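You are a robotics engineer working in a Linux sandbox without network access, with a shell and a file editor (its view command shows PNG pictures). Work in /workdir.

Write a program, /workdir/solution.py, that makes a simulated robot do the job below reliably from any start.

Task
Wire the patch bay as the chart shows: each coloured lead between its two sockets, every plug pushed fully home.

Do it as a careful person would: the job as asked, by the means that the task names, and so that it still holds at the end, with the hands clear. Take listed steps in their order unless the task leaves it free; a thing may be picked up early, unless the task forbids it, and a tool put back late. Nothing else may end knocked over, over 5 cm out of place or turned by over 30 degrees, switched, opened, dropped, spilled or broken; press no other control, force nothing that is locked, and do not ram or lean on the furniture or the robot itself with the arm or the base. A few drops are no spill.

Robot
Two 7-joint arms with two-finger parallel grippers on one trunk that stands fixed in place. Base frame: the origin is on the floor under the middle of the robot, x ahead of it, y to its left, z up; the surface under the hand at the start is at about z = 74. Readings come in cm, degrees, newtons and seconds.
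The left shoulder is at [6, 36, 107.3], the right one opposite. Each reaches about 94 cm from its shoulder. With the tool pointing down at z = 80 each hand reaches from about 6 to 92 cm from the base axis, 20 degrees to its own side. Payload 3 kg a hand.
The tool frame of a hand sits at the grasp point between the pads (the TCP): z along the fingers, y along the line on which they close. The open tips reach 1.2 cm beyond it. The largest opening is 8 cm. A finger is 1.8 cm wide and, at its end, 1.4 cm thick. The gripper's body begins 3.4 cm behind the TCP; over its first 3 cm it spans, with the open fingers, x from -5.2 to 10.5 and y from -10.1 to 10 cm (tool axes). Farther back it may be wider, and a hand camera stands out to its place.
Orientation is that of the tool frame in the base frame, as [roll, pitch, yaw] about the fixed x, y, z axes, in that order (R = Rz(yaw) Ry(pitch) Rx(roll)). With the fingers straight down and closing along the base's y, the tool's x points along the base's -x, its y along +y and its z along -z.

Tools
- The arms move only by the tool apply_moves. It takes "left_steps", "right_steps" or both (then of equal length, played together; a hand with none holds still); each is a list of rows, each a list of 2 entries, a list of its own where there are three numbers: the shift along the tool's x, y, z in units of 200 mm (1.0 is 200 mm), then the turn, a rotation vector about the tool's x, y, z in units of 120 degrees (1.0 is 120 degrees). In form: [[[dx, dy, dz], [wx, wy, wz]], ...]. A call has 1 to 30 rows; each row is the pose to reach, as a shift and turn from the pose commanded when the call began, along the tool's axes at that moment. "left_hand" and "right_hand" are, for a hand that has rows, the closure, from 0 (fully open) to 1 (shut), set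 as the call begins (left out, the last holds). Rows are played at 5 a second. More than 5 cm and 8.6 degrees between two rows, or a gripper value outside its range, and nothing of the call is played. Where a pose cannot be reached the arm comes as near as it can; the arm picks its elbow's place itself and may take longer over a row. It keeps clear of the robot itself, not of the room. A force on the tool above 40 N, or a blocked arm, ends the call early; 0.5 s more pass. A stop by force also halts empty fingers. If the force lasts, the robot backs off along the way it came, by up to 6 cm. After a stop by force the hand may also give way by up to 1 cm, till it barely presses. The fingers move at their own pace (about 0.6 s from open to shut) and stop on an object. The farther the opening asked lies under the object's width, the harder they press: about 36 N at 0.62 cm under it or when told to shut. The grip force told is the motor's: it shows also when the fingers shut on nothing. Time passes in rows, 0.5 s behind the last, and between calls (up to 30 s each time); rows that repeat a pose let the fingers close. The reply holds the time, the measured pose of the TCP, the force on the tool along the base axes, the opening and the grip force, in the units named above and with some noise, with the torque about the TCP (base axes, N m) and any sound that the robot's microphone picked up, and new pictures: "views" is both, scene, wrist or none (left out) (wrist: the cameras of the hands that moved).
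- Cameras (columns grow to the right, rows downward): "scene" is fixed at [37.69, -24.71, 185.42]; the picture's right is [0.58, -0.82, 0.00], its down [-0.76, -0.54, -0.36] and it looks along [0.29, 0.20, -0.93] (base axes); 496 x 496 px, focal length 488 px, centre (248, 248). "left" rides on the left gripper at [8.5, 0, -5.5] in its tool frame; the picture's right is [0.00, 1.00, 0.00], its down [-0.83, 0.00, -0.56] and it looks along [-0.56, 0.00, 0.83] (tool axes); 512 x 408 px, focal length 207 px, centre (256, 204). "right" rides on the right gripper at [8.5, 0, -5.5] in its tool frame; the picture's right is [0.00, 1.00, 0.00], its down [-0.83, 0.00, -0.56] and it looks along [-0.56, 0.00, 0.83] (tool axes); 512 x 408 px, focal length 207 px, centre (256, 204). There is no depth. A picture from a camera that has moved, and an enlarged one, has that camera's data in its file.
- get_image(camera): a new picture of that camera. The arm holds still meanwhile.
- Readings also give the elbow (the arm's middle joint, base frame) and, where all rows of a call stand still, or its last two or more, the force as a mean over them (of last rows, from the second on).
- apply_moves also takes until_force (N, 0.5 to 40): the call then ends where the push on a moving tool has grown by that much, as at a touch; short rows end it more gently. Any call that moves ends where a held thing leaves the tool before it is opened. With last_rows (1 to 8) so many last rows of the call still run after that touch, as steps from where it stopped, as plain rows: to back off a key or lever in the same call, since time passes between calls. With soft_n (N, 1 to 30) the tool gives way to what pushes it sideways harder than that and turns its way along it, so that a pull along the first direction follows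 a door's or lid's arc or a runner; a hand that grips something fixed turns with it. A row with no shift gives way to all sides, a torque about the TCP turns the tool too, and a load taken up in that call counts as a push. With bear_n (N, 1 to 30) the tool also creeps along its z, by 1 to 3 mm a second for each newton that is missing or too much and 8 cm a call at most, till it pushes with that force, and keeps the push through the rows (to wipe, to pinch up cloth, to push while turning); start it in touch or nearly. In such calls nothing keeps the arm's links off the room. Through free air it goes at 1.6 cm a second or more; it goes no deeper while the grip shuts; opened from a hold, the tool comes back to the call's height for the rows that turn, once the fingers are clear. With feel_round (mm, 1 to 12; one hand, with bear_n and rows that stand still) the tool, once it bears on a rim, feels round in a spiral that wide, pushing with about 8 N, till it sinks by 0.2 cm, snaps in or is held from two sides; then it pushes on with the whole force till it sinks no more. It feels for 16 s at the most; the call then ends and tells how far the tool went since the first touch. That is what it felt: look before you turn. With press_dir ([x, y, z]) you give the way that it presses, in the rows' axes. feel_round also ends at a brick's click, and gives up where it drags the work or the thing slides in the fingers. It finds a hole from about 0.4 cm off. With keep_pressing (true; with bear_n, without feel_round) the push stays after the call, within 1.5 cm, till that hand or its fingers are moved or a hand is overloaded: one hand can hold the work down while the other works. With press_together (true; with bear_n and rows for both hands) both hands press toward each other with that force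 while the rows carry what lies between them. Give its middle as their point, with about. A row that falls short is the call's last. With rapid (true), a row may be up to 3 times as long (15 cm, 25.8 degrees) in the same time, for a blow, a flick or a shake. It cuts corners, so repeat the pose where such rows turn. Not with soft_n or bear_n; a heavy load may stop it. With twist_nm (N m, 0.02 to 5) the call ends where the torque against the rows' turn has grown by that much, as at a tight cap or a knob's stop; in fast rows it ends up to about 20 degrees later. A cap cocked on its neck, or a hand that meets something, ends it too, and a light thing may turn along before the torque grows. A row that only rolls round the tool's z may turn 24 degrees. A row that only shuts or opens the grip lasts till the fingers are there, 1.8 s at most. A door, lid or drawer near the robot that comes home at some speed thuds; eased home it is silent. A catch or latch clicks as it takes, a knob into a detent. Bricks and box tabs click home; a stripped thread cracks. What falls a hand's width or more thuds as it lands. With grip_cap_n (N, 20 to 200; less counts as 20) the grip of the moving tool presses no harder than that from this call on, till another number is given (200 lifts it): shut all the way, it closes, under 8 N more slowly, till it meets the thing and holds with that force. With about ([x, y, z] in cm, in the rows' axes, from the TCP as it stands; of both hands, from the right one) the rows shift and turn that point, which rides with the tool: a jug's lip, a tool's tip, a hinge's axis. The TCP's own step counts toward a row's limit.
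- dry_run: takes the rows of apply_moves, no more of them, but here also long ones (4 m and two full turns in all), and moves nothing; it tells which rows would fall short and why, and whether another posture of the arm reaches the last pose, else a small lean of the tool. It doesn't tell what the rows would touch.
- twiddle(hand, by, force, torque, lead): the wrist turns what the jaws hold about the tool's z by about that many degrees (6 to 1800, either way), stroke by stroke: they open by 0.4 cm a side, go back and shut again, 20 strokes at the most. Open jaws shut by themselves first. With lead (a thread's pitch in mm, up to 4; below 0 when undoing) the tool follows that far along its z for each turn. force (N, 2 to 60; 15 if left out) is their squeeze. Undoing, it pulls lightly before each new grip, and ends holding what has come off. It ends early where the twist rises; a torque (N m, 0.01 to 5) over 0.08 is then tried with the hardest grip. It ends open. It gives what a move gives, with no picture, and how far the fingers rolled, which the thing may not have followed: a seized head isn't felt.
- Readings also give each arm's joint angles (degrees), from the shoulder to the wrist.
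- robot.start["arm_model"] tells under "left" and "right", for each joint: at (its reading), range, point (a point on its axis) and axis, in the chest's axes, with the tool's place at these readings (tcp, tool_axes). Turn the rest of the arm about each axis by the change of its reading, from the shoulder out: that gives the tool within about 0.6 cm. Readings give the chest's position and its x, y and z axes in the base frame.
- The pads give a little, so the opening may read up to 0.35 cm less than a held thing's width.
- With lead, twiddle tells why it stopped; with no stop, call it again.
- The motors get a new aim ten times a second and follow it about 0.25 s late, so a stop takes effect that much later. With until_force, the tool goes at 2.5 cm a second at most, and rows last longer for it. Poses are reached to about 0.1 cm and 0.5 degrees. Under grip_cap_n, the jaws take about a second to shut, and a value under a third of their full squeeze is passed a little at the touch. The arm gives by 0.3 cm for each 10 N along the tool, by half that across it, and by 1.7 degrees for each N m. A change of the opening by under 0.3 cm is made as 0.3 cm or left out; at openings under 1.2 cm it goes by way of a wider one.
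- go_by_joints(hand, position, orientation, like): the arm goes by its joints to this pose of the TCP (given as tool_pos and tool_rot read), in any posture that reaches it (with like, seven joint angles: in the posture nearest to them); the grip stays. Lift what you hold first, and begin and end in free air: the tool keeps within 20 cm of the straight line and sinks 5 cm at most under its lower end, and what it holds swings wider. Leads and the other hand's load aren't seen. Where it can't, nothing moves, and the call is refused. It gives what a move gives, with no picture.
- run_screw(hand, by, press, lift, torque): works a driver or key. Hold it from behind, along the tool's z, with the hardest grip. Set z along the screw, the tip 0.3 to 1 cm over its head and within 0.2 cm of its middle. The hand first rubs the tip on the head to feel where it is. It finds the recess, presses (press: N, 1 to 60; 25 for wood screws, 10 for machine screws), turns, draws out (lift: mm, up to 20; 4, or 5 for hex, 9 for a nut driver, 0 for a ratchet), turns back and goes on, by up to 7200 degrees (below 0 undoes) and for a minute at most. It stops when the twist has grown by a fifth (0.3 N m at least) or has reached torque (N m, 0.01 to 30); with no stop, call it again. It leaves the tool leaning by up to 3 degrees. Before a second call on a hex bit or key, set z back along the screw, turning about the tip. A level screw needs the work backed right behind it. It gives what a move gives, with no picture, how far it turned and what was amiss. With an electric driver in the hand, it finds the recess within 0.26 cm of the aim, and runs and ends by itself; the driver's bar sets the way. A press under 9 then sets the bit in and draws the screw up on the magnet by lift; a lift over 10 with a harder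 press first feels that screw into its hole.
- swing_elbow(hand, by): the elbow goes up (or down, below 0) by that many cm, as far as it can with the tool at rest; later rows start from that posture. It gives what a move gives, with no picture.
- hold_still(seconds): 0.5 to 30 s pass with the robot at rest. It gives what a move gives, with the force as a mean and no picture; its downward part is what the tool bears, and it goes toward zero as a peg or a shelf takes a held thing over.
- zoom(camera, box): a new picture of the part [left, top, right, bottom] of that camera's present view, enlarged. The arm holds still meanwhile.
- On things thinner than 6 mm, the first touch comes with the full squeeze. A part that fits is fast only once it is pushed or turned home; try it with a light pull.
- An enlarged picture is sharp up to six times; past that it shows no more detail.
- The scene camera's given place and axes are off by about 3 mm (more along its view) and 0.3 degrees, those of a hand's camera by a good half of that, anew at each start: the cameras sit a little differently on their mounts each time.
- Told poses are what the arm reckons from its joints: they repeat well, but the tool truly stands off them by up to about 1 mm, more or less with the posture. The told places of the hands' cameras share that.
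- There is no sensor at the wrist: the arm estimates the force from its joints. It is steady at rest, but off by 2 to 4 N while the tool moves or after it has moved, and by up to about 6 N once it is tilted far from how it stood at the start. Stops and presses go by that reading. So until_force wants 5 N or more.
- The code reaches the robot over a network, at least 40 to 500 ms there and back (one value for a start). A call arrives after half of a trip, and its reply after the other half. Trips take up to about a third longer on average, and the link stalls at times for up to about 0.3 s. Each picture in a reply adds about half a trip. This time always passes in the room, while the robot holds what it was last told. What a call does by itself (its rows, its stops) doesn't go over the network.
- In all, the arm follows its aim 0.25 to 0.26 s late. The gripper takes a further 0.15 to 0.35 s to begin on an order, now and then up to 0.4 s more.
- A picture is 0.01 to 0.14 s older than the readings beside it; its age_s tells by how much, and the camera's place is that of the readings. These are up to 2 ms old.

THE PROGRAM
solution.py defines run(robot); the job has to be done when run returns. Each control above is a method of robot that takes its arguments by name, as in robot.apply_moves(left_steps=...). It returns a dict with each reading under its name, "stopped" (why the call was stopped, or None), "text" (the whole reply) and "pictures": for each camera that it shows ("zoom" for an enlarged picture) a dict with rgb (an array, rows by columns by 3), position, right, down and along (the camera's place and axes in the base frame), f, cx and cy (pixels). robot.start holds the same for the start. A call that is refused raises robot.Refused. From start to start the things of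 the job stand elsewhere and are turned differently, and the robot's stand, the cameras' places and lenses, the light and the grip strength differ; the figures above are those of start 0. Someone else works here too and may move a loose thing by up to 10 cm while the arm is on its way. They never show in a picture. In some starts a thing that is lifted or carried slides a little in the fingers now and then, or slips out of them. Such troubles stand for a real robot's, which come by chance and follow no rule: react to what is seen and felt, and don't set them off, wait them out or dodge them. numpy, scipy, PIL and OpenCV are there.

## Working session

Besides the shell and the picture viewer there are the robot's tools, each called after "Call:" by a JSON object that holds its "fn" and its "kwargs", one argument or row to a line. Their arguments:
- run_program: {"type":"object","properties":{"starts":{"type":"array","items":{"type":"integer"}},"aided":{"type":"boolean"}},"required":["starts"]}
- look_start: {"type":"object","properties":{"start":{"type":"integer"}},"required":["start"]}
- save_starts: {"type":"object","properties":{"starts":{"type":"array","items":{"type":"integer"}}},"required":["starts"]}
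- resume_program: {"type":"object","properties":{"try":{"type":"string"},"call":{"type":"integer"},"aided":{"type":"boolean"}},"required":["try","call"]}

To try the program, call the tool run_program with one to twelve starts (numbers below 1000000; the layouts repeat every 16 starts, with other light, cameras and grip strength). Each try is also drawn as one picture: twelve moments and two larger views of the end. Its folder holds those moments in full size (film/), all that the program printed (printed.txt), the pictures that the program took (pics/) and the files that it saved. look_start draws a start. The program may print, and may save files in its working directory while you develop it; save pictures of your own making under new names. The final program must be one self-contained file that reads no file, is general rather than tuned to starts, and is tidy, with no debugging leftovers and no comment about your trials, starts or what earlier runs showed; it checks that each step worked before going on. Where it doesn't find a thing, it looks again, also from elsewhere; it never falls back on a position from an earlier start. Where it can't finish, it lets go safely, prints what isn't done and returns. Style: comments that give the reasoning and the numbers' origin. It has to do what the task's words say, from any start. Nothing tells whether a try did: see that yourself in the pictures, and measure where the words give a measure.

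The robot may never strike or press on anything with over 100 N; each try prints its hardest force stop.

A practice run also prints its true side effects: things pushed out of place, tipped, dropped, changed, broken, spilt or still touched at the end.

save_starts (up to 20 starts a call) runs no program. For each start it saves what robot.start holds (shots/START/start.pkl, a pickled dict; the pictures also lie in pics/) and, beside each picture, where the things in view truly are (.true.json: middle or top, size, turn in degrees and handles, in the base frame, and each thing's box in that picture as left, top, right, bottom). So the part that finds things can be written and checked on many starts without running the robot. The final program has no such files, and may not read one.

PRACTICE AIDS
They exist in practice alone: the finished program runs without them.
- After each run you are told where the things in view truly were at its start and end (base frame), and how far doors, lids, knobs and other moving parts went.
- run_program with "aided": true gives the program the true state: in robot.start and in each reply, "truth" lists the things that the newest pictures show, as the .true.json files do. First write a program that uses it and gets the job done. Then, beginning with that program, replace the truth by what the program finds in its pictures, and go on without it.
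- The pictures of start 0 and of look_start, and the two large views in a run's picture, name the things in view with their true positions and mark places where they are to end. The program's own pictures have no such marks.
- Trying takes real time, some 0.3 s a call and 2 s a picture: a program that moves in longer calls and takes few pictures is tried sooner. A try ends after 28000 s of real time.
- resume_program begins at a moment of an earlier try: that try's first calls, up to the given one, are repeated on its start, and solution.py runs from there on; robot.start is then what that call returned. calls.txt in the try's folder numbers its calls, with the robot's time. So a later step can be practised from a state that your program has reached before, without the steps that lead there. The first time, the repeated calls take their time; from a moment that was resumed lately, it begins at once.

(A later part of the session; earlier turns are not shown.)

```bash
        pose = hand_pose(point, self.arms.yaw_for(hand, point, plug.axis)[0], np.clip(plug.pose[4], -20, 15), roll)
        return shifted(pose, -depth * tool_axes(pose)[:, 2])

    def intrusion(self, pose, sockets, plugs):
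        """How deep the hand would be in the table, the bay, plugs in these sockets or these loose ones."""
        points = pose[:3] + hand_points() @ tool_axes(pose).T
        over_panel = self.bay.local(points)[:, 2]
        depths = [TABLE + 0.05 - points[:, 2], np.minimum(CHEEK + 0.1 - over_panel, 0.2 - self.bay.gap(points))]
        for socket in sockets:
            apart = np.linalg.norm((points - self.bay.socket(socket))[:, :2], axis=1)
            depths.append(np.minimum(BARREL_HALF - BOOT_END + 0.4 - over_panel, 1.4 - apart))
        for plug in plugs:
            depths.append(0.8 - np.linalg.norm(points[:, None] - plug.points(), axis=2).min(1))
        return max(np.max(depths), 0.0)

    def best_grip(self, hand, colour, plug):
        """The cost and pose of the best hold: beside the bay, a higher or leaning one clears it."""
        others = [other for other in self.loose[colour] if np.linalg.norm(other.centre - plug.centre) > 1.2]
        options = []
        for depth, roll in itertools.product((0.62, 0.75, 0.85, 0.95), (0, -4, 4, -8, 8)):
            pose = self.grip_pose(hand, plug, depth, roll)
            options.append((8 * self.intrusion(pose, self.seated, others) + 2 * depth + 0.04 * abs(roll), pose))
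        return min(options, key=lambda option: option[0])

    def giver_cost(self, hand, point, socket):
        """What speaks against this hand picking at that point and the other one plugging in."""
        picking = self.arms.stretch(hand, point)
        plugging = self.arms.stretch(OTHER[hand], self.bay.socket(socket))
        # Not to reach the socket only means handing the lead over by way of the table.
        return 50 * (picking > REACH) + 10 * (plugging > REACH) + 0.1 * max(picking, plugging)

    def pick_cost(self, hand, colour, plug, socket, view):
        point = plug.centre + PIN_GRIP * plug.axis
        sweep = point + grid(np.linspace(-0.9, 0.9, 5), np.linspace(-2.4, 2.4, 17)) @ [plug.axis, np.cross(UP, plug.axis)]
        cords = max((view.sample(view.paint(c), sweep[None]) > 0.8).mean() for c in HUES)
        failed = sum(hand == h and np.linalg.norm(place - plug.centre) < 1.5 for h, place in self.shunned)
        return (self.giver_cost(hand, point, socket) + self.best_grip(hand, colour, plug)[0]
                + 50 * (self.arms.yaw_for(hand, point, plug.axis)[1] < 5)
                + min(40 * cords, 3) + 4 * failed - 3 * plug.rating)

    def look_for(self, hand, colour, point):
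        """Look at the table round a point, from the side away from the bay; gives the view."""
        aside = np.sign(point[1] - self.bay.origin[1]) if self.bay.gap(point) < 12 else SIDE[hand]
        if self.arms.stretch(hand, point + [0, 10 * aside, 0]) > REACH:
            aside = SIDE[hand]
        self.travel(hand, hand_pose([point[0] - 1, point[1] + 10 * aside, CRUISE - 2]), PICK_OPENING)
        view = self.arms.look(hand, point + [2, 0, 0], 16)
        # A dropped plug may also lean on something or lie on the panel.
        for height in (BARREL_R, 2.5, BAY_HEIGHT + BARREL_R):
            self.loose[colour] = [plug for plug in find_plugs(view, colour, point, TABLE + height)
                                  if plug.rating > CLEAR - 0.05]
            if self.loose[colour]:
                break
        say('found', hand, [(p.pose.round(1).tolist(), round(float(p.rating), 2)) for p in self.loose[colour]])  #DBG
        return view

    def choose_pick(self, colour, socket):
        """Look for the lead where it is expected, then all over; gives hand, plug and that hand's view."""
        y = self.bay.origin[1]
        places = [np.array([x, y + dy, TABLE]) for x, dy in
                  ((45, 0), (62, 28), (62, -30), (45, 26), (45, -26), (self.bay.origin[0], 0), (72, 38), (72, -42))]
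        if colour in self.expected:
            places.sort(key=lambda place: np.linalg.norm(place - self.expected[colour]))
            places.insert(0, self.expected[colour])
        for place in places:
            hand = min(HANDS, key=lambda h: self.giver_cost(h, place, socket))
            view = self.look_for(hand, colour, place)
            if not self.loose[colour]:
                continue
            options = [(self.pick_cost(h, colour, plug, socket, view) + (h != hand), h, plug)
                       for h in HANDS for plug in self.loose[colour]]
            say('costs', [(round(float(c), 1), h) for c, h, _ in options])  #DBG
            _, hand, plug = min(options, key=lambda option: option[0])
            self.expected[colour] = plug.centre
            return hand, plug, view
        raise Trouble(f"no loose {colour} plug was found")

    def pick(self, hand, colour, plug, wide):
        """Close the fingers on the pin; gives the plug's pose as found from close by."""
        arms = self.arms
        self.shunned.append((hand, plug.centre))
        above = self.grip_pose(hand, plug, 11.0, 0)
        self.travel(hand, shifted(above, -1.2 * plug.axis), PICK_OPENING)
        plug = fix_plug(wide, arms.look(hand, plug.centre + 0.9 * plug.axis, 5.5), colour, plug)
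        say('fixed', plug.pose, plug.rating)  #DBG
        if plug.rating < CLEAR - 0.1:
            raise Trouble(f"the {colour} plug is not where it was")
        # Within the measuring error of lying flat, the table's height is the better figure.
        if abs(plug.pose[2] - TABLE - BARREL_R) < 0.2 and abs(plug.pose[4]) < 5:
            plug = Plug(np.r_[plug.pose[:2], TABLE + BARREL_R, plug.pose[3], 0], plug.rating)
        cost, pose = self.best_grip(hand, colour, plug)
        pose[3] = above[3] + wrap(pose[3] - above[3])
        over = shifted(pose, 3.0 * UP)
        arms.move({hand: [shifted(pose, 6.0 * UP), over]}, step=2.0)
        arms.arrive(hand, over)
        touched = arms.move({hand: [pose]}, step=0.5, until_force=12)
        say('grip', pose, round(cost, 2), 'touched', touched, arms.pose(hand)[2])  #DBG
        if arms.pose(hand)[2] > pose[2] + 0.45:
            raise Trouble(f"something is in the way of the {colour} plug")
        arms.grip(hand, 0)
        say('width', arms.width(hand))  #DBG
        if not 0.4 < arms.width(hand) < 0.8:
            arms.grip(hand, PICK_OPENING)
            raise Trouble(f"the fingers missed the {colour} plug's pin")
        self.shunned.pop()
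        return plug

    # ---- carrying

    def free_spot(self, colour, wish, taken=()):
        """The place near a wished one, in front of the bay, that is farthest from other leads."""
        clutter = [plug.points(-19) for c, plugs in self.loose.items() if c != colour for plug in plugs]
        clutter = np.vstack(clutter + [[place] for place in taken] + [[self.bay.origin]])

        def cost(spot):
            lying = spot + np.arange(0, 9, 2)[:, None] * [1, 0, 0]
            return (np.linalg.norm(spot - wish) + 3 * max(8 - distance(lying, clutter), 0)
                    + 3 * max(13 - self.bay.gap(spot), 0))

        return min(grid(np.arange(NEAR_X, 54, 2), wish[1] + np.arange(-20, 21, 2), [wish[2]]), key=cost)

    def hang(self, hand, colour, plug, view):
        """Lift the lead until it hangs free.

        The bay may stand on the cord.  A level pull would drag it along, but a pull
        straight up at its edge just eases that edge and lets the cord slide out.
        """
        entry = cord_entry(view, colour, plug, self.bay)
        say('entry', entry)  #DBG
        start = self.arms.pose(hand)
        path = [shifted(start, 2.0 * UP)]
        if entry is not None:
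            slack = (entry - plug.centre - (BOOT_END + 1.0) * plug.axis) * [1, 1, 0]
            path = [shifted(start, 0.1 * slack + 2.0 * UP),
                    shifted(start, slack + max(0.7 * np.linalg.norm(slack), 7.0) * UP)]
        top = hand_pose(at_height(path[-1], HANG)[:3], start[3])
        self.arms.move({hand: path + [top]}, step=2.5 if entry is not None else 3.5)

    def bring(self, hand, spot, stage, other_path):
        """Carry the hanging lead round the bay's corner and lower it, so that its far plug
        lands at spot and falls over pointing away from the bay."""
        start = self.arms.pose(hand)
        # The stiff cord comes down about 8 cm behind the fingers.
        over = hand_pose([spot[0] - 8, spot[1], HANG])
        corner = hand_pose([min(start[0], over[0] + 6), start[1], HANG])
        here = self.arms.pose(OTHER[hand])
        self.arms.move({hand: [corner, over, stage], OTHER[hand]: [here, other_path[0], other_path[-1]]}, step=3.5)

    def put_down(self, hand, colour):
        """Lay the held plug on the table in front of the bay and leave it."""
        start = self.arms.pose(hand)
        taken = [self.expected[colour]] if colour not in self.seated.values() else []
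        spot = self.free_spot(colour, np.array([start[0], start[1], TABLE]), taken)
        low = hand_pose(spot + 7.5 * UP)
        self.travel(hand, low)
        self.arms.move({hand: [at_height(low, TABLE + 1.8)]}, step=0.5, until_force=8)
        self.arms.grip(hand, PASS_OPENING)
        self.arms.move({hand: [at_height(self.arms.pose(hand), CRUISE - 2)]})
        self.expected[colour] = spot + [3, 0, 0]

    # ---- the handover

    def watch_pose(self, hand, target):
        """From here the hand's camera looks level at a target in the other hand, clear of its body."""
        return hand_pose(target + [0, 14 * SIDE[hand], -1], -90 * SIDE[hand], -45)

    def measure_hold(self, hand, colour, by_pin):
        """Pose of the plug in this hand (tool axes), as the other hand's camera sees it."""
        pose = self.arms.pose(hand)
        middle = pose[:3] + tool_axes(pose) @ ([-2.2, 0, 1.6] if by_pin else [0, 0, 3.2])
        centre, axis, rating = held_plug(self.arms.look(OTHER[hand], middle, 4.3), colour,
                                         pose[:3], tool_axes(pose), by_pin)
        if rating < 0.3:
            raise Trouble(f"the {colour} plug can't be seen in the {hand} hand")
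        return centre, axis

    def hand_over(self, giver, colour):
        """Pass the plug to the other hand, which stands watching; gives its pose in that hand."""
        arms, taker = self.arms, OTHER[giver]
        centre, axis = self.measure_hold(giver, colour, True)
        sag = np.degrees(np.arctan2(axis[2], axis[0]))
        if not (-40 < sag < 15 and -4.4 < centre @ axis < -2.2):
            raise Trouble(f"the {colour} plug has shifted in the fingers")
        # The hands lean toward each other by the same angle, with their cameras underneath.
        stage, watch = arms.pose(giver), arms.pose(taker)
        lean = -45 + sag / 2
        give = hand_pose(stage[:3] + [0, 2 * SIDE[giver], 0], -90 * SIDE[giver], lean)

        def take(pose, short):
            position = pose[:3] + tool_axes(pose) @ (centre + (BARREL_GRIP - short) * axis)
            return hand_pose(position, -90 * SIDE[taker], lean)

        # The taker comes from above, over the cord, once the giver's body has swung out of the way.
        arms.move({giver: [0.3 * stage + 0.7 * give, give],
                   taker: [at_height(watch, take(give, 7)[2] + 2), take(give, 7)]})
        arms.arrive(giver, give)
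        grasp = take(arms.pose(giver), 0)
        arms.move({taker: [grasp]}, step=1.4)
        arms.arrive(taker, grasp)
        arms.grip(taker, 0)
        say('took', arms.width(taker), arms.now[taker + '_force'], arms.now[giver + '_force'])  #DBG
        if not 1.1 < arms.width(taker) < 1.6:
            arms.grip(taker, PASS_OPENING)
            arms.move({taker: [take(give, 7)]})
            raise Trouble(f"the {taker} hand missed the {colour} plug's barrel")
        arms.grip(giver, PASS_OPENING)
        upright = hand_pose(give[:3] + [0, 5 * SIDE[taker], 3])
        arms.move({giver: [shifted(give, -5 * tool_axes(give)[:, 2]), self.watch_pose(giver, upright[:3] - 3.2 * UP)],
                   taker: [grasp, 0.7 * grasp + 0.3 * upright, upright]})
        return self.measure_hold(taker, colour, False)

    # ---- plugging in

    def insert(self, hand, colour, socket, centre, axis):
        """Push the plug, which lies so in the hand (tool axes), into the socket and let go."""
        arms = self.arms
        pitch = np.degrees(np.arctan2(axis[2], axis[0])) - 90
        if abs(pitch) > 15 or centre[2] < 0.3:
            raise Trouble(f"the {colour} plug has shifted in the fingers")
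        tip = centre + PIN_TIP * axis

        def aim(height):
            pose = hand_pose(self.bay.socket(socket) + height * UP, self.bay.yaw, pitch)
            return shifted(pose, -tool_axes(pose) @ tip)

        def depth():
            pose = arms.pose(hand)
            return self.bay.socket(socket)[2] - (pose[:3] + tool_axes(pose) @ tip)[2]

        self.travel(hand, aim(7.0))
        for spiral in (5, 8):
            if not self.track_bay(arms.look(hand)):
                arms.move({hand: [aim(13.0)]})
                if not self.track_bay(arms.look(hand)):
                    raise Trouble("the bay can't be made out")
            arms.move({hand: [aim(max(-depth(), 5.0)), aim(0.7)]}, step=1.6)
            arms.arrive(hand, aim(0.7))
            before = arms.pose(hand)  #DBG
            reply = arms.play({hand: [arms.pose(hand)] * 3}, bear_n=PUSH, feel_round=spiral, press_dir=axis.tolist())
            say('feel', (arms.pose(hand) - before), 'depth', round(depth(), 2), [l for l in reply['text'].split('\n') if not l.startswith(('left', 'right', 'chest', 'time'))], arms.now[hand + '_joint angles'])  #DBG
            if "snap" in reply["text"] or depth() > 0.8:
                break
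            arms.move({hand: [at_height(arms.pose(hand), aim(7.0)[2])]}, step=2.0)
        else:
            raise Trouble(f"the {colour} plug didn't find its socket")
        self.seated[socket] = colour
        self.let_go(hand)
        if "snap" not in reply["text"]:
            self.press_home(hand, socket)

    def let_go(self, hand):
        # 2.5 cm frees the barrel and keeps the fingers off the plugs next to it.
        self.arms.grip(hand, 2.5)
        self.arms.move({hand: [at_height(self.arms.pose(hand), CRUISE - 2)]}, step=2.5)

    def press_home(self, hand, socket):
        """Take a plug that stands in its socket afresh, now in line with it, and push."""
        pose = hand_pose(self.bay.socket(socket) + 3.8 * UP, self.bay.yaw)
        self.travel(hand, shifted(pose, 6 * UP), 2.5)
        self.arms.move({hand: [pose]}, step=0.5, until_force=15)
        self.arms.grip(hand, 0)
        if 1.1 < self.arms.width(hand) < 1.6:
            self.arms.play({hand: [self.arms.pose(hand)] * 10}, bear_n=30)
        else:
            del self.seated[socket]
        self.let_go(hand)

    # ---- one plug from the table to its socket

    def wire(self, colour, socket):
        arms = self.arms
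        giver, plug, view = self.choose_pick(colour, socket)
        taker = OTHER[giver]
        plug = self.pick(giver, colour, plug, view)
        anchors = [self.bay.socket(s) for s, c in self.seated.items() if c == colour]
        mouth = self.bay.socket(socket)
        if anchors:
            # The cord ties this plug to the seated one, so the hands meet close to that.
            stage = hand_pose([min(anchors[0][0], mouth[0]) - 11, (anchors[0][1] + mouth[1]) / 2, CRUISE - 1])
            watch = self.watch_pose(taker, stage[:3] + [2.2, 0, -1.6])
            start = arms.pose(giver)
            arms.move({giver: [shifted(start, 8 * UP), stage], taker: [arms.pose(taker), watch]},
                      openings={taker: PASS_OPENING})
        else:
            spot = self.free_spot(colour, np.array([mouth[0] - 23, mouth[1], TABLE]))
            stage = hand_pose([spot[0] + 3, (spot[1] + mouth[1]) / 2, CRUISE - 1])
            watch = self.watch_pose(taker, stage[:3] + [2.2, 0, -1.6])
            say('spot', spot)  #DBG
            self.hang(giver, colour, plug, view)
            self.loose[colour] = []
            self.bring(giver, spot, stage, [shifted(watch, [0, 14 * SIDE[taker], 0]), watch])
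            self.expected[colour] = spot + [4, 0, 0]
        if arms.stretch(taker, mouth) > REACH:
            self.put_down(giver, colour)
            return
        if arms.width(taker) < PASS_OPENING - 0.5:
            arms.grip(taker, PASS_OPENING)
        self.insert(taker, colour, socket, *self.hand_over(giver, colour))
        if anchors:
            self.loose[colour] = []

    def make_safe(self, colour):
        """After a failed step: lay down what is held, and bring both hands up and apart."""
        holding = [hand for hand in HANDS if self.arms.now[hand + "_grasp_force"] > 5 and self.arms.width(hand) > 0.2]
        for hand in holding[1:]:
            self.arms.grip(hand, PASS_OPENING)
        paths = {}
        for hand in HANDS:
            pose = self.arms.pose(hand)
            back = shifted(pose, -4 * tool_axes(pose)[:, 2])
            if hand in holding[:1]:
                paths[hand] = [pose, at_height(pose, max(pose[2], CRUISE - 4))]
            elif pose[2] < CRUISE - 4 or pose[4] < -20:
                paths[hand] = [back, at_height(back, max(back[2], CRUISE - 2))]
        if paths:
            self.arms.move(paths, step=3.0)
        if holding:
            self.travel(holding[0], hand_pose(self.arms.pose(holding[0])[:3], *self.arms.pose(holding[0])[3:]))
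            self.put_down(holding[0], colour)

    def run(self):
        self.survey()
        order = self.order()
        say('order', order)  #DBG
        for colour in order:
            # The front socket first: from there the cord hangs clear of the back row.
            for socket in sorted(self.chart[colour]):
                for _ in range(6):
                    if socket in self.seated:
                        break
                    say('=====', colour, socket)  #DBG
                    try:
                        self.wire(colour, socket)
                    except Trouble as trouble:
                        say('TROUBLE', trouble)  #DBG
                        self.make_safe(colour)
            if HOOK(self, colour): return  #DBG
        self.arms.move({hand: self.way(hand, self.parking(hand)) for hand in HANDS})


def run(robot):
    Job(robot).run()
E
python - <<'E'
s=open('/workdir/src/10_geom.py').read()
s=s.replace('''
class Trouble''','''
def distance(points, others):
    """Least level distance between two sets of points."""
    return np.linalg.norm((points[:, None] - others)[..., :2], axis=2).min()


class Trouble''')
open('/workdir/src/10_geom.py','w').write(s)
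E
cat > dbg.py <<'E'

np.set_printoptions(precision=2, suppress=True, linewidth=200)
CLOCK = [0, 0.0]
LOG = []
def say(*a):
    with open('log.txt', 'a') as f: print('[%d %.0fs]' % tuple(CLOCK), *a, file=f)
def HOOK(job, colour):
    return False
E
cat > mk.sh <<'E'
#!/bin/bash
# mk.sh [extra.py]: development build
cat src/*.py dbg.py $1 > solution.py; python -m py_compile solution.py && wc -l solution.py
E
chmod +x mk.sh
cat > h1.py <<'E'
def HOOK(job, colour):
    job.arms.call('get_image', camera='scene')
    return len(job.seated) >= 4
E
./mk.sh h1.py
cat > t4.py <<'E'
import glob,pickle,time
exec(''.join(open(f).read() for f in sorted(glob.glob('src/[12345]*.py'))))
np.set_printoptions(precision=2,suppress=True,linewidth=170)
from PIL import Image
ims=[]
for s in range(16,28):
  for h,cols in (('left',('purple','red','green')),('right',('yellow','orange','blue'))):
    L=lambda n: View(pickle.load(open(f'runs/009_start{s}/{h}_{n}.pkl','rb')))
    bay,n=search_bay(L('bay'),Bay([65,-3,79,0,0,0]),ring_marks())
    v=L('side'); near=v.at_height(np.array([256,204]),74.7); im=cv2.resize(pickle.load(open(f'runs/009_start{s}/{h}_side.pkl','rb'))['rgb'],None,fx=2,fy=2); any_=False
    for c in cols:
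        for p in find_plugs(v,c,near):
            if p.rating>.45:
                e=cord_entry(v,c,p,bay)
                if e is not None:
                    any_=True; cv2.line(im,tuple((v.pixel(p.centre)*2+.5).astype(int)),tuple((v.pixel(e)*2+.5).astype(int)),(255,255,255),1)
    if any_:
        cv2.putText(im,str(s),(20 if h=='left' else 540,230),0,1,(255,255,0),2)
        ims.append(im[200:640,:500] if h=='left' else im[200:640,524:])
while len(ims)%4: ims.append(ims[0]*0)
Image.fromarray(np.vstack([np.hstack(ims[i:i+4]) for i in range(0,len(ims),4)])).save('v/a.png')
E
python t4.py; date
```

```text
1223 solution.py
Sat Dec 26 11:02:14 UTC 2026
```

View /workdir/v/a.png

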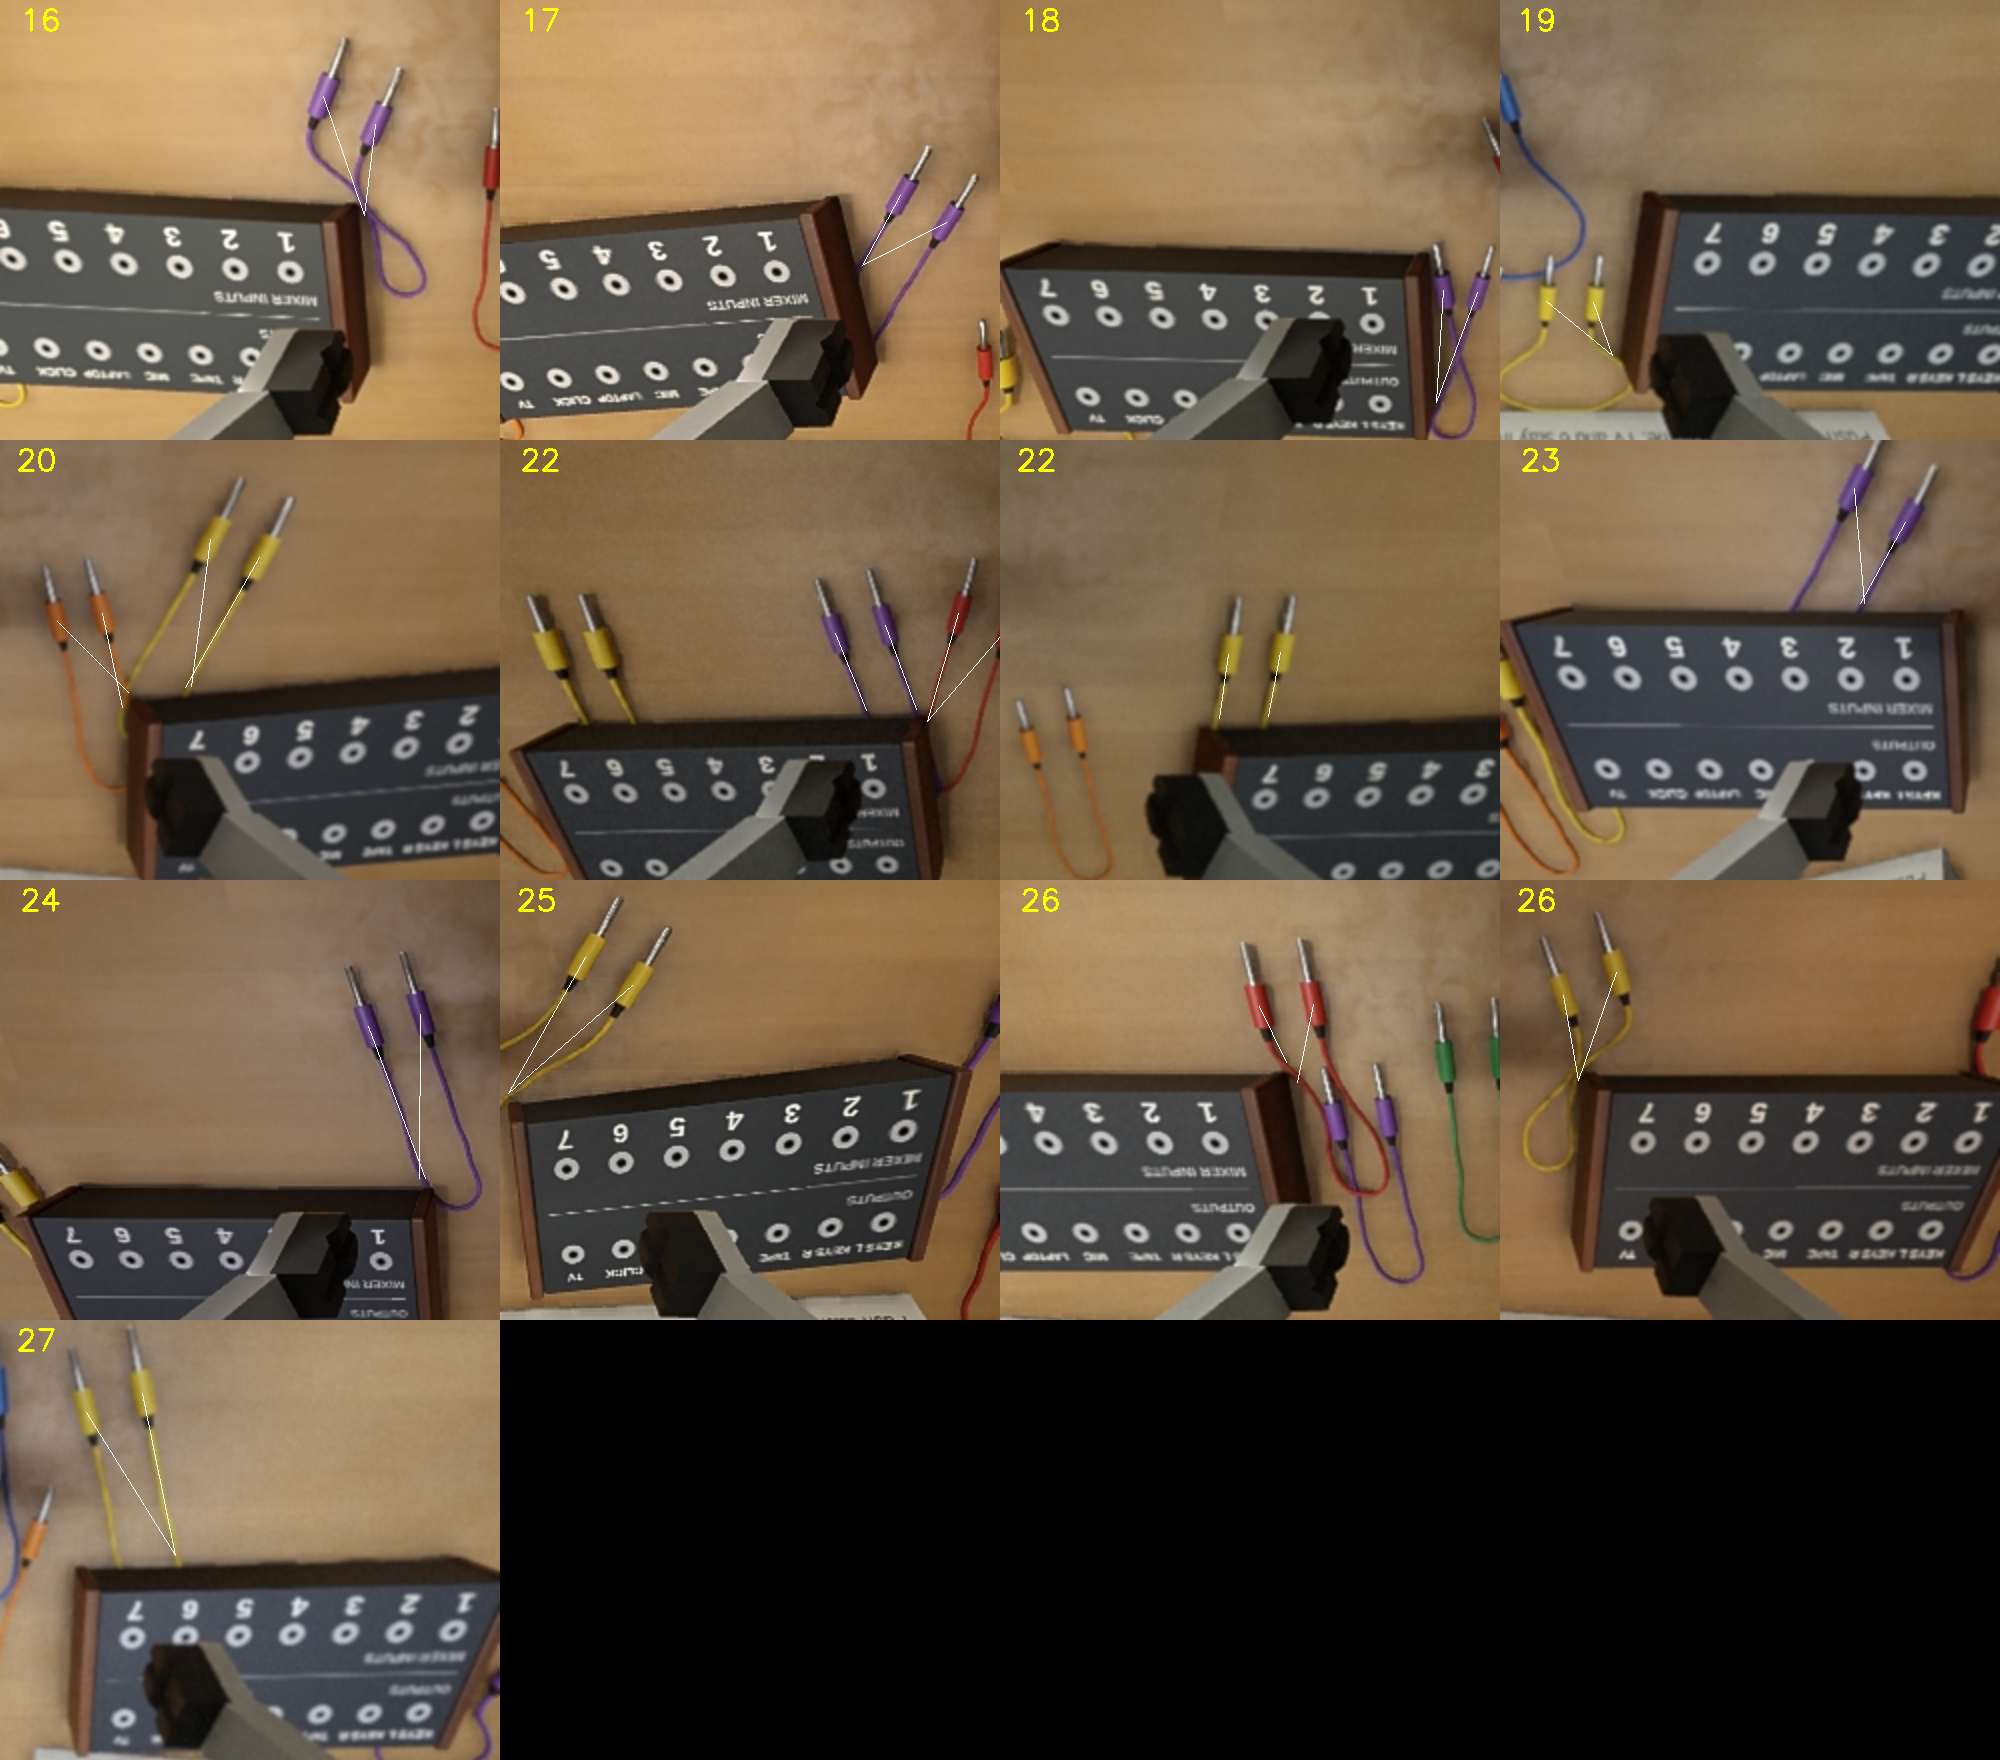

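```bash
cd /workdir && ls src && wc -l src/*.py && cat mk.sh dbg.py h1.py && cat src/10_geom.py src/20_view.py
```

```text
10_geom.py
20_view.py
30_bay.py
40_chart.py
50_plug.py
60_arms.py
70_job.py
   72 src/10_geom.py
   65 src/20_view.py
  162 src/30_bay.py
   63 src/40_chart.py
  211 src/50_plug.py
  130 src/60_arms.py
  509 src/70_job.py
 1212 total
#!/bin/bash
# mk.sh [extra.py]: development build
cat src/*.py dbg.py $1 > solution.py; python -m py_compile solution.py && wc -l solution.py

np.set_printoptions(precision=2, suppress=True, linewidth=200)
CLOCK = [0, 0.0]
LOG = []
def say(*a):
    with open('log.txt', 'a') as f: print('[%d %.0fs]' % tuple(CLOCK), *a, file=f)
def HOOK(job, colour):
    return False
def HOOK(job, colour):
    job.arms.call('get_image', camera='scene')
    return len(job.seated) >= 4
"""Wire a patch bay as its chart shows, with two arms.

A plug lies flat but has to go in upright, and the hand is too bulky to work
sideways over the panel.  So one hand (the giver) lifts each plug by its pin and
passes it to the other (the taker), which holds the barrel end-on and pushes it
home.  Units are cm, degrees and newtons, in the base frame unless said otherwise.
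"""
import copy
import itertools

import cv2
import numpy as np
from scipy.optimize import least_squares
from scipy.spatial.transform import Rotation

UP = np.array([0.0, 0.0, 1.0])
TABLE = 74.0                    # height of the work top, as given

# The plug, measured in close pictures.  Places along it count from the middle
# of the coloured barrel, positive toward the pin.
BARREL_HALF, BARREL_R = 1.55, 0.7
PIN_TIP, PIN_R = 4.55, 0.32
BOOT_END, BOOT_R = -2.75, 0.4

# The bay, measured likewise.  Its frame lies on the panel, midway between the
# sockets, with x toward the back row and y toward socket 1.
COLUMNS, PITCH, ROW_X = 7, 4.08, 4.0
BAY_HALF = np.array([8.1, 16.0])
BAY_HEIGHT, CHEEK = 4.9, 0.2    # the panel above the table, the cheeks above the panel
FRONT, BACK = -1, 1


def unit(v):
    v = np.asarray(v, float)
    return v / np.linalg.norm(v, axis=-1, keepdims=True)


def turn(axis, degrees):
    return Rotation.from_euler(axis, degrees, degrees=True).as_matrix()


def heading(degrees):
    """Level unit vectors at these bearings."""
    a = np.radians(degrees)
    return np.stack([np.cos(a), np.sin(a), np.zeros_like(a)], -1)


def bearing(v):
    return np.degrees(np.arctan2(v[1], v[0]))


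def wrap(degrees):
    return (degrees + 180.0) % 360.0 - 180.0


def ramp(x, low, high):
    return np.clip((x - low) / (high - low), 0.0, 1.0)


def grid(*axes):
    """All combinations of the given values, one to a row."""
    return np.stack(np.meshgrid(*axes, indexing="ij"), -1).reshape(-1, len(axes))


def distance(points, others):
    """Least level distance between two sets of points."""
    return np.linalg.norm((points[:, None] - others)[..., :2], axis=2).min()


class Trouble(Exception):
    """A step did not work; the hands are made safe and it is tried afresh."""


# ---------------------------------------------------------------- pictures

# Colours are told by the tint (log R/G, log B/G), which shadows hardly change.
# For each lead: the tint's direction and its tolerance (degrees), and the strengths
# between which it begins and ends to count.  Wood is a weak orange.
HUES = {"red": (-10, 20, 0.3, 0.85), "orange": (-57, 15, 0.3, 0.9), "yellow": (-84, 13, 0.3, 0.85),
        "green": (-138, 35, 0.15, 0.55), "blue": (138, 35, 0.15, 0.45), "purple": (57, 35, 0.15, 0.5)}


class View:
    """One picture with its camera."""

    def __init__(self, picture):
        self.eye = np.array(picture["position"], float)
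        self.axes = np.array([picture[k] for k in ("right", "down", "along")], float)
        self.f = float(picture["f"])
        self.centre = np.array([picture["cx"], picture["cy"]]) - 0.5
        self.grey = picture["rgb"].astype(np.float32).mean(2)
        # The 8 keeps the grain of dark parts from counting as colour.
        log = np.log(cv2.GaussianBlur(picture["rgb"].astype(np.float32), (0, 0), 0.8) + 8)
        self.light = log.mean(2)
        self.tint = (log[..., [0, 2]] - log[..., [1]]).astype(np.float32)
        self.strength = np.linalg.norm(self.tint, axis=2)
        self.hue = np.degrees(np.arctan2(self.tint[..., 1], self.tint[..., 0]))

    def corrected(self, error):
        """The same picture from a camera that sits off by a shift and a turn in its own axes."""
        view = copy.copy(self)
        view.eye = self.eye + error[:3] @ self.axes
        view.axes = Rotation.from_rotvec(np.radians(error[3:])).as_matrix() @ self.axes
        return view

    def pixel(self, points):
        d = (points - self.eye) @ self.axes.T
        return self.centre + self.f * d[..., :2] / np.maximum(d[..., 2:], 0.1)

    def ray(self, pixels):
        flat = (np.asarray(pixels, float) - self.centre) / self.f
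        return flat @ self.axes[:2] + self.axes[2]

    def at_height(self, pixels, z):
        ray = self.ray(pixels)
        return self.eye + ray * (z - self.eye[2]) / ray[..., 2:]

    def scale(self, point):
        """Pixels to the cm at that point."""
        return self.f / max((point - self.eye) @ self.axes[2], 1.0)

    def shows(self, points, margin=0):
        uv = self.pixel(points)
        size = np.array(self.grey.shape[::-1])
        return ((uv >= margin) & (uv <= size - 1 - margin)).all(-1)

    def sample(self, image, points):
        """Values of an image of this view at a table (rows x columns) of points."""
        uv = self.pixel(points).astype(np.float32)
        return cv2.remap(image, uv, None, cv2.INTER_LINEAR, borderMode=cv2.BORDER_REPLICATE)

    def paint(self, colour):
        """How strongly each pixel has the colour, from 0 to 1."""
        hue, tolerance, weak, full = HUES[colour]
        match = 1 - ramp(np.abs(wrap(self.hue - hue)), 0.75 * tolerance, 1.4 * tolerance)
        return (match * ramp(self.strength, weak, full)).astype(np.float32)
```

```bash
cd /workdir && cat src/30_bay.py src/40_chart.py
```

```text
# ----------------------------------------------------------------- the bay

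MAP_PX = 10                     # pixels to the cm in flattened pictures of the panel
PATCH = 13                      # half the side of a landmark's patch: a ring and its margin


class Bay:
    """Pose of the bay: x, y, z of its origin, then yaw and the two small tilts."""

    def __init__(self, pose):
        self.pose = np.array(pose, float)
        self.origin, self.yaw = self.pose[:3], self.pose[3]
        self.axes = turn("zyx", self.pose[3:])

    def world(self, xy):
        return self.origin + np.asarray(xy, float) @ self.axes[:, :2].T

    def local(self, points):
        return (points - self.origin) @ self.axes

    def socket(self, socket):
        return self.world(socket_place(socket))

    def gap(self, points):
        """Level distance of points from the bay's outline, negative inside."""
        over = np.abs(self.local(points)[..., :2]) - BAY_HALF
        return np.linalg.norm(np.maximum(over, 0), axis=-1) + np.minimum(over.max(-1), 0)

    def flatten(self, view, half):
        """The view as seen square to the panel, half[0] x half[1] cm to each side."""
        x, y = (np.arange(-n, n + 1) / MAP_PX for n in np.round(np.array(half) * MAP_PX))
        points = self.world(grid(x, y)).reshape(len(x), len(y), 3)
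        return view.sample(view.grey, points), view.shows(points)


def socket_place(socket):
    row, column = socket
    return np.array([row * ROW_X, ((COLUMNS + 1) / 2 - column) * PITCH])


def ring_marks():
    """Landmarks (place, patch) for the sockets: bright rings from 0.35 to 0.93 cm."""
    r = np.hypot(*np.mgrid[-PATCH:PATCH + 1, -PATCH:PATCH + 1]) / MAP_PX
    ring = (ramp(r, 0.25, 0.45) - ramp(r, 0.83, 1.03)).astype(np.float32)
    return [(socket_place((row, column)), ring)
            for row in (FRONT, BACK) for column in range(1, COLUMNS + 1)]


def print_marks(view, bay):
    """Landmarks cut from the panel's lettering; they stay in sight when plugs hide the rings."""
    half = np.array([8.5, 15.0])
    flat, _ = bay.flatten(view, half)
    marks = []
    for place in grid([-6.4, -1.6, 1.6, 6.3], (np.arange(COLUMNS) - (COLUMNS - 1) / 2) * PITCH):
        i, j = np.round((place + half) * MAP_PX).astype(int)
        patch = flat[i - PATCH + 3:i + PATCH - 2, j - PATCH:j + PATCH + 1]
        # Bare panel and the dividing line don't fix a place along the row.
        if np.abs(np.diff(patch, axis=1)).mean() > 0.05 * patch.mean():
            marks.append((np.array([i, j]) / MAP_PX - half, patch))
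    return marks


def mark_matches(view, bay, marks, reach):
    """For each landmark, its match at all shifts up to reach (cm) from where bay puts it."""
    half = BAY_HALF + reach + 1.0
    flat, seen = bay.flatten(view, half)
    n = int(round(reach * MAP_PX))
    flat = np.where(seen, flat, flat[seen].mean() if seen.any() else 0).astype(np.float32)
    maps = []
    for place, patch in marks:
        i, j = np.round((place + half) * MAP_PX).astype(int)
        h, w = np.array(patch.shape) // 2 + n
        part = flat[i - h:i + h + 1, j - w:j + w + 1]
        # A faint fixed grain keeps featureless parts from matching by rounding errors.
        grain = np.indices(part.shape).sum(0) % 2
        maps.append(cv2.matchTemplate(part + 4 * grain.astype(np.float32), patch,
                                      cv2.TM_CCOEFF_NORMED))
    return np.array(maps)


def sight_marks(view, bay, marks, reach):
    """Places on the panel and pixels of the landmarks that show near where bay puts them."""
    places, pixels = [], []
    for (place, _), match in zip(marks, mark_matches(view, bay, marks, reach)):
        peak = np.array(np.unravel_index(match.argmax(), match.shape))
        if match.max() > 0.68 and 0 < peak.min() and peak.max() < len(match) - 1:
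            weight = np.maximum(match - match.max() + 0.15, 0)
            shift = (np.indices(match.shape) * weight).sum((1, 2)) / weight.sum() - len(match) // 2
            places.append(place)
            pixels.append(view.pixel(bay.world(place + shift / MAP_PX)))
    return np.array(places), np.array(pixels)


def mark_errors(view, bay, places, pixels):
    """Misfit of sighted landmarks, in units of the 0.03 cm to which they can be found."""
    return (view.pixel(bay.world(places)) - pixels) / view.scale(bay.origin) / 0.03


def unrest(pose):
    """How unlikely a bay's height and tilt are: a cord under it lifts it by 0.4 cm, or 1.5 degrees."""
    return np.r_[(pose[2] - TABLE - BAY_HEIGHT - 0.1) / 0.2, pose[4:] / 0.8]


def refine_bay(view, bay, marks):
    """Fit the pose to the landmarks found near their places; also gives how many agree."""
    for reach in (0.9, 0.4):
        sighted = sight_marks(view, bay, marks, reach)
        if len(sighted[0]) < 4:
            return bay, 0
        fit = least_squares(lambda pose: np.r_[mark_errors(view, Bay(pose), *sighted).ravel(), unrest(pose)],
                            bay.pose, loss="soft_l1")
        bay = Bay(fit.x)
    return bay, int((np.linalg.norm(mark_errors(view, bay, *sighted), axis=1) < 4).sum())


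def search_bay(view, near, marks):
    """Look for the bay within 16 cm and 30 degrees of a guess: the landmarks vote."""
    votes = []
    for change in np.arange(-30, 31, 3):
        guess = Bay([*near.origin[:2], TABLE + BAY_HEIGHT, near.yaw + change, 0, 0])
        match = ramp(mark_matches(view, guess, marks, 16.0), 0.4, 0.8)
        total = sum(cv2.dilate(m, np.ones((5, 5))) for m in match)
        i, j = np.unravel_index(total.argmax(), total.shape)
        shift = (np.array([i, j]) - len(total) // 2) / MAP_PX
        votes.append((total.max(), Bay([*guess.world(shift), guess.yaw, 0, 0])))
    votes.sort(key=lambda vote: -vote[0])
    return max((refine_bay(view, bay, marks) for _, bay in votes[:3]), key=lambda fit: fit[1])


def calibrate(views, bay):
    """Mounting errors of the hand cameras and the bay's pose, from views [(hand, view)] of the rings.

    The cameras sit up to 0.5 cm off their told places, while a socket forgives 0.15.
    Seen from differently turned hands, the rings agree only for the true mounting.
    Also gives the median misfit of the worst view, which is large if the bay moved meanwhile.
    """
    sights = []
    for hand, view in views:
        sighted = sight_marks(view, bay, ring_marks(), 1.3)
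        if len(sighted[0]) >= 4:
            sights.append((hand, view, sighted))
    hands = sorted({hand for hand, _ in views})
    if any(sum(hand == sight[0] for sight in sights) < 2 for hand in hands):
        return {}, bay, np.inf
    spread = np.array([0.12, 0.12, 0.3, 0.15, 0.15, 0.15])      # as given for the cameras

    def parts(x):
        errors = dict(zip(hands, x[6:].reshape(-1, 6)))
        return errors, [mark_errors(view.corrected(errors[hand]), Bay(x[:6]), *sighted)
                        for hand, view, sighted in sights]

    def misfit(x):
        # The marks of one view share the arm's own error, so together they count as about two.
        marks = [error.ravel() * np.sqrt(2 / len(error)) for error in parts(x)[1]]
        return np.concatenate(marks + [unrest(x[:6]), x[6:] / np.tile(spread, len(hands))])

    x = least_squares(misfit, np.r_[bay.pose, np.zeros(6 * len(hands))], loss="soft_l1").x
    errors, marks = parts(x)
    say('calib', [(len(m), np.round(m.mean(0) * .03, 2).tolist()) for m in marks])  #DBG
    return errors, Bay(x[:6]), 0.03 * max(np.median(np.linalg.norm(m, axis=1)) for m in marks)


# --------------------------------------------------------------- the chart

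DISC_R = 1.15                   # radius of the chart's discs


def chart_place(bay):
    """About where the middle of the chart's diagram stands: behind and above the bay."""
    return bay.world([15.0, 0.0]) + 8.0 * UP


def chart_discs(view, radius):
    """Centres (pixels) of round blots of about that radius on white paper."""
    size = 2 * int(2.2 * radius) + 1
    paper = cv2.morphologyEx(view.light, cv2.MORPH_CLOSE, np.ones((size, size)))
    ink = (view.light < paper - 0.25) | (view.strength > 0.35)
    depth = cv2.distanceTransform(ink.astype(np.uint8), cv2.DIST_L2, 5)
    depth = cv2.GaussianBlur(depth, (0, 0), 0.15 * radius)
    peaks = depth == cv2.dilate(depth, np.ones((int(1.5 * radius) | 1,) * 2))
    around = heading(np.arange(0, 360, 15))[:, :2]
    discs = []
    for row, column in np.argwhere(peaks & (depth > 0.35 * radius) & (depth < 1.4 * radius)):
        here = np.array([column, row], float)
        u, v = np.clip(here + 2.1 * depth[row, column] * around, 0,
                       np.array(ink.shape[::-1]) - 1).astype(int).T
        # Only the disc's own line may leave it.
        if ink[v, u].mean() < 0.4 and all(np.linalg.norm(here - d) > radius for d in discs):
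            discs.append(here)
    return np.array(discs)


def read_chart(view, bay):
    """The chart as {colour: [socket, socket]}, or None if it isn't wholly in view."""
    radius = DISC_R * view.scale(chart_place(bay))
    discs = chart_discs(view, radius)
    rows = []
    for first, last in itertools.combinations(discs, 2):
        along = unit(last - first)
        offset = discs - first
        row = discs[np.abs(offset @ [along[1], -along[0]]) < 0.45 * radius]
        row = row[(row - first) @ along > -1]
        row = row[(row - last) @ along < 1]
        if len(row) == COLUMNS:
            row = row[np.argsort(row @ along)]
            steps = np.log(np.diff(row @ along))
            if np.abs(np.diff(steps)).max() < 0.3:
                rows.append(row)
    if len(rows) != 2:
        return None
    # The upper row stands for the outputs at the back; both count from the robot's left.
    rows.sort(key=lambda row: unit(view.ray(row))[:, 2].mean())
    chart = {}
    for name, row in zip((FRONT, BACK), rows):
        rays = view.ray(row)
        if np.cross(rays[0], rays[-1])[2] > 0:
            row = row[::-1]
        for column, (u, v) in enumerate(row.astype(int), 1):
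            tint = np.median(view.tint[v - 1:v + 2, u - 1:u + 2].reshape(-1, 2), 0)
            if np.linalg.norm(tint) > 0.3:
                colour = min(HUES, key=lambda c: abs(wrap(bearing(tint) - HUES[c][0])))
                chart.setdefault(colour, []).append((name, column))
    return chart if chart and all(len(ends) == 2 for ends in chart.values()) else None
```

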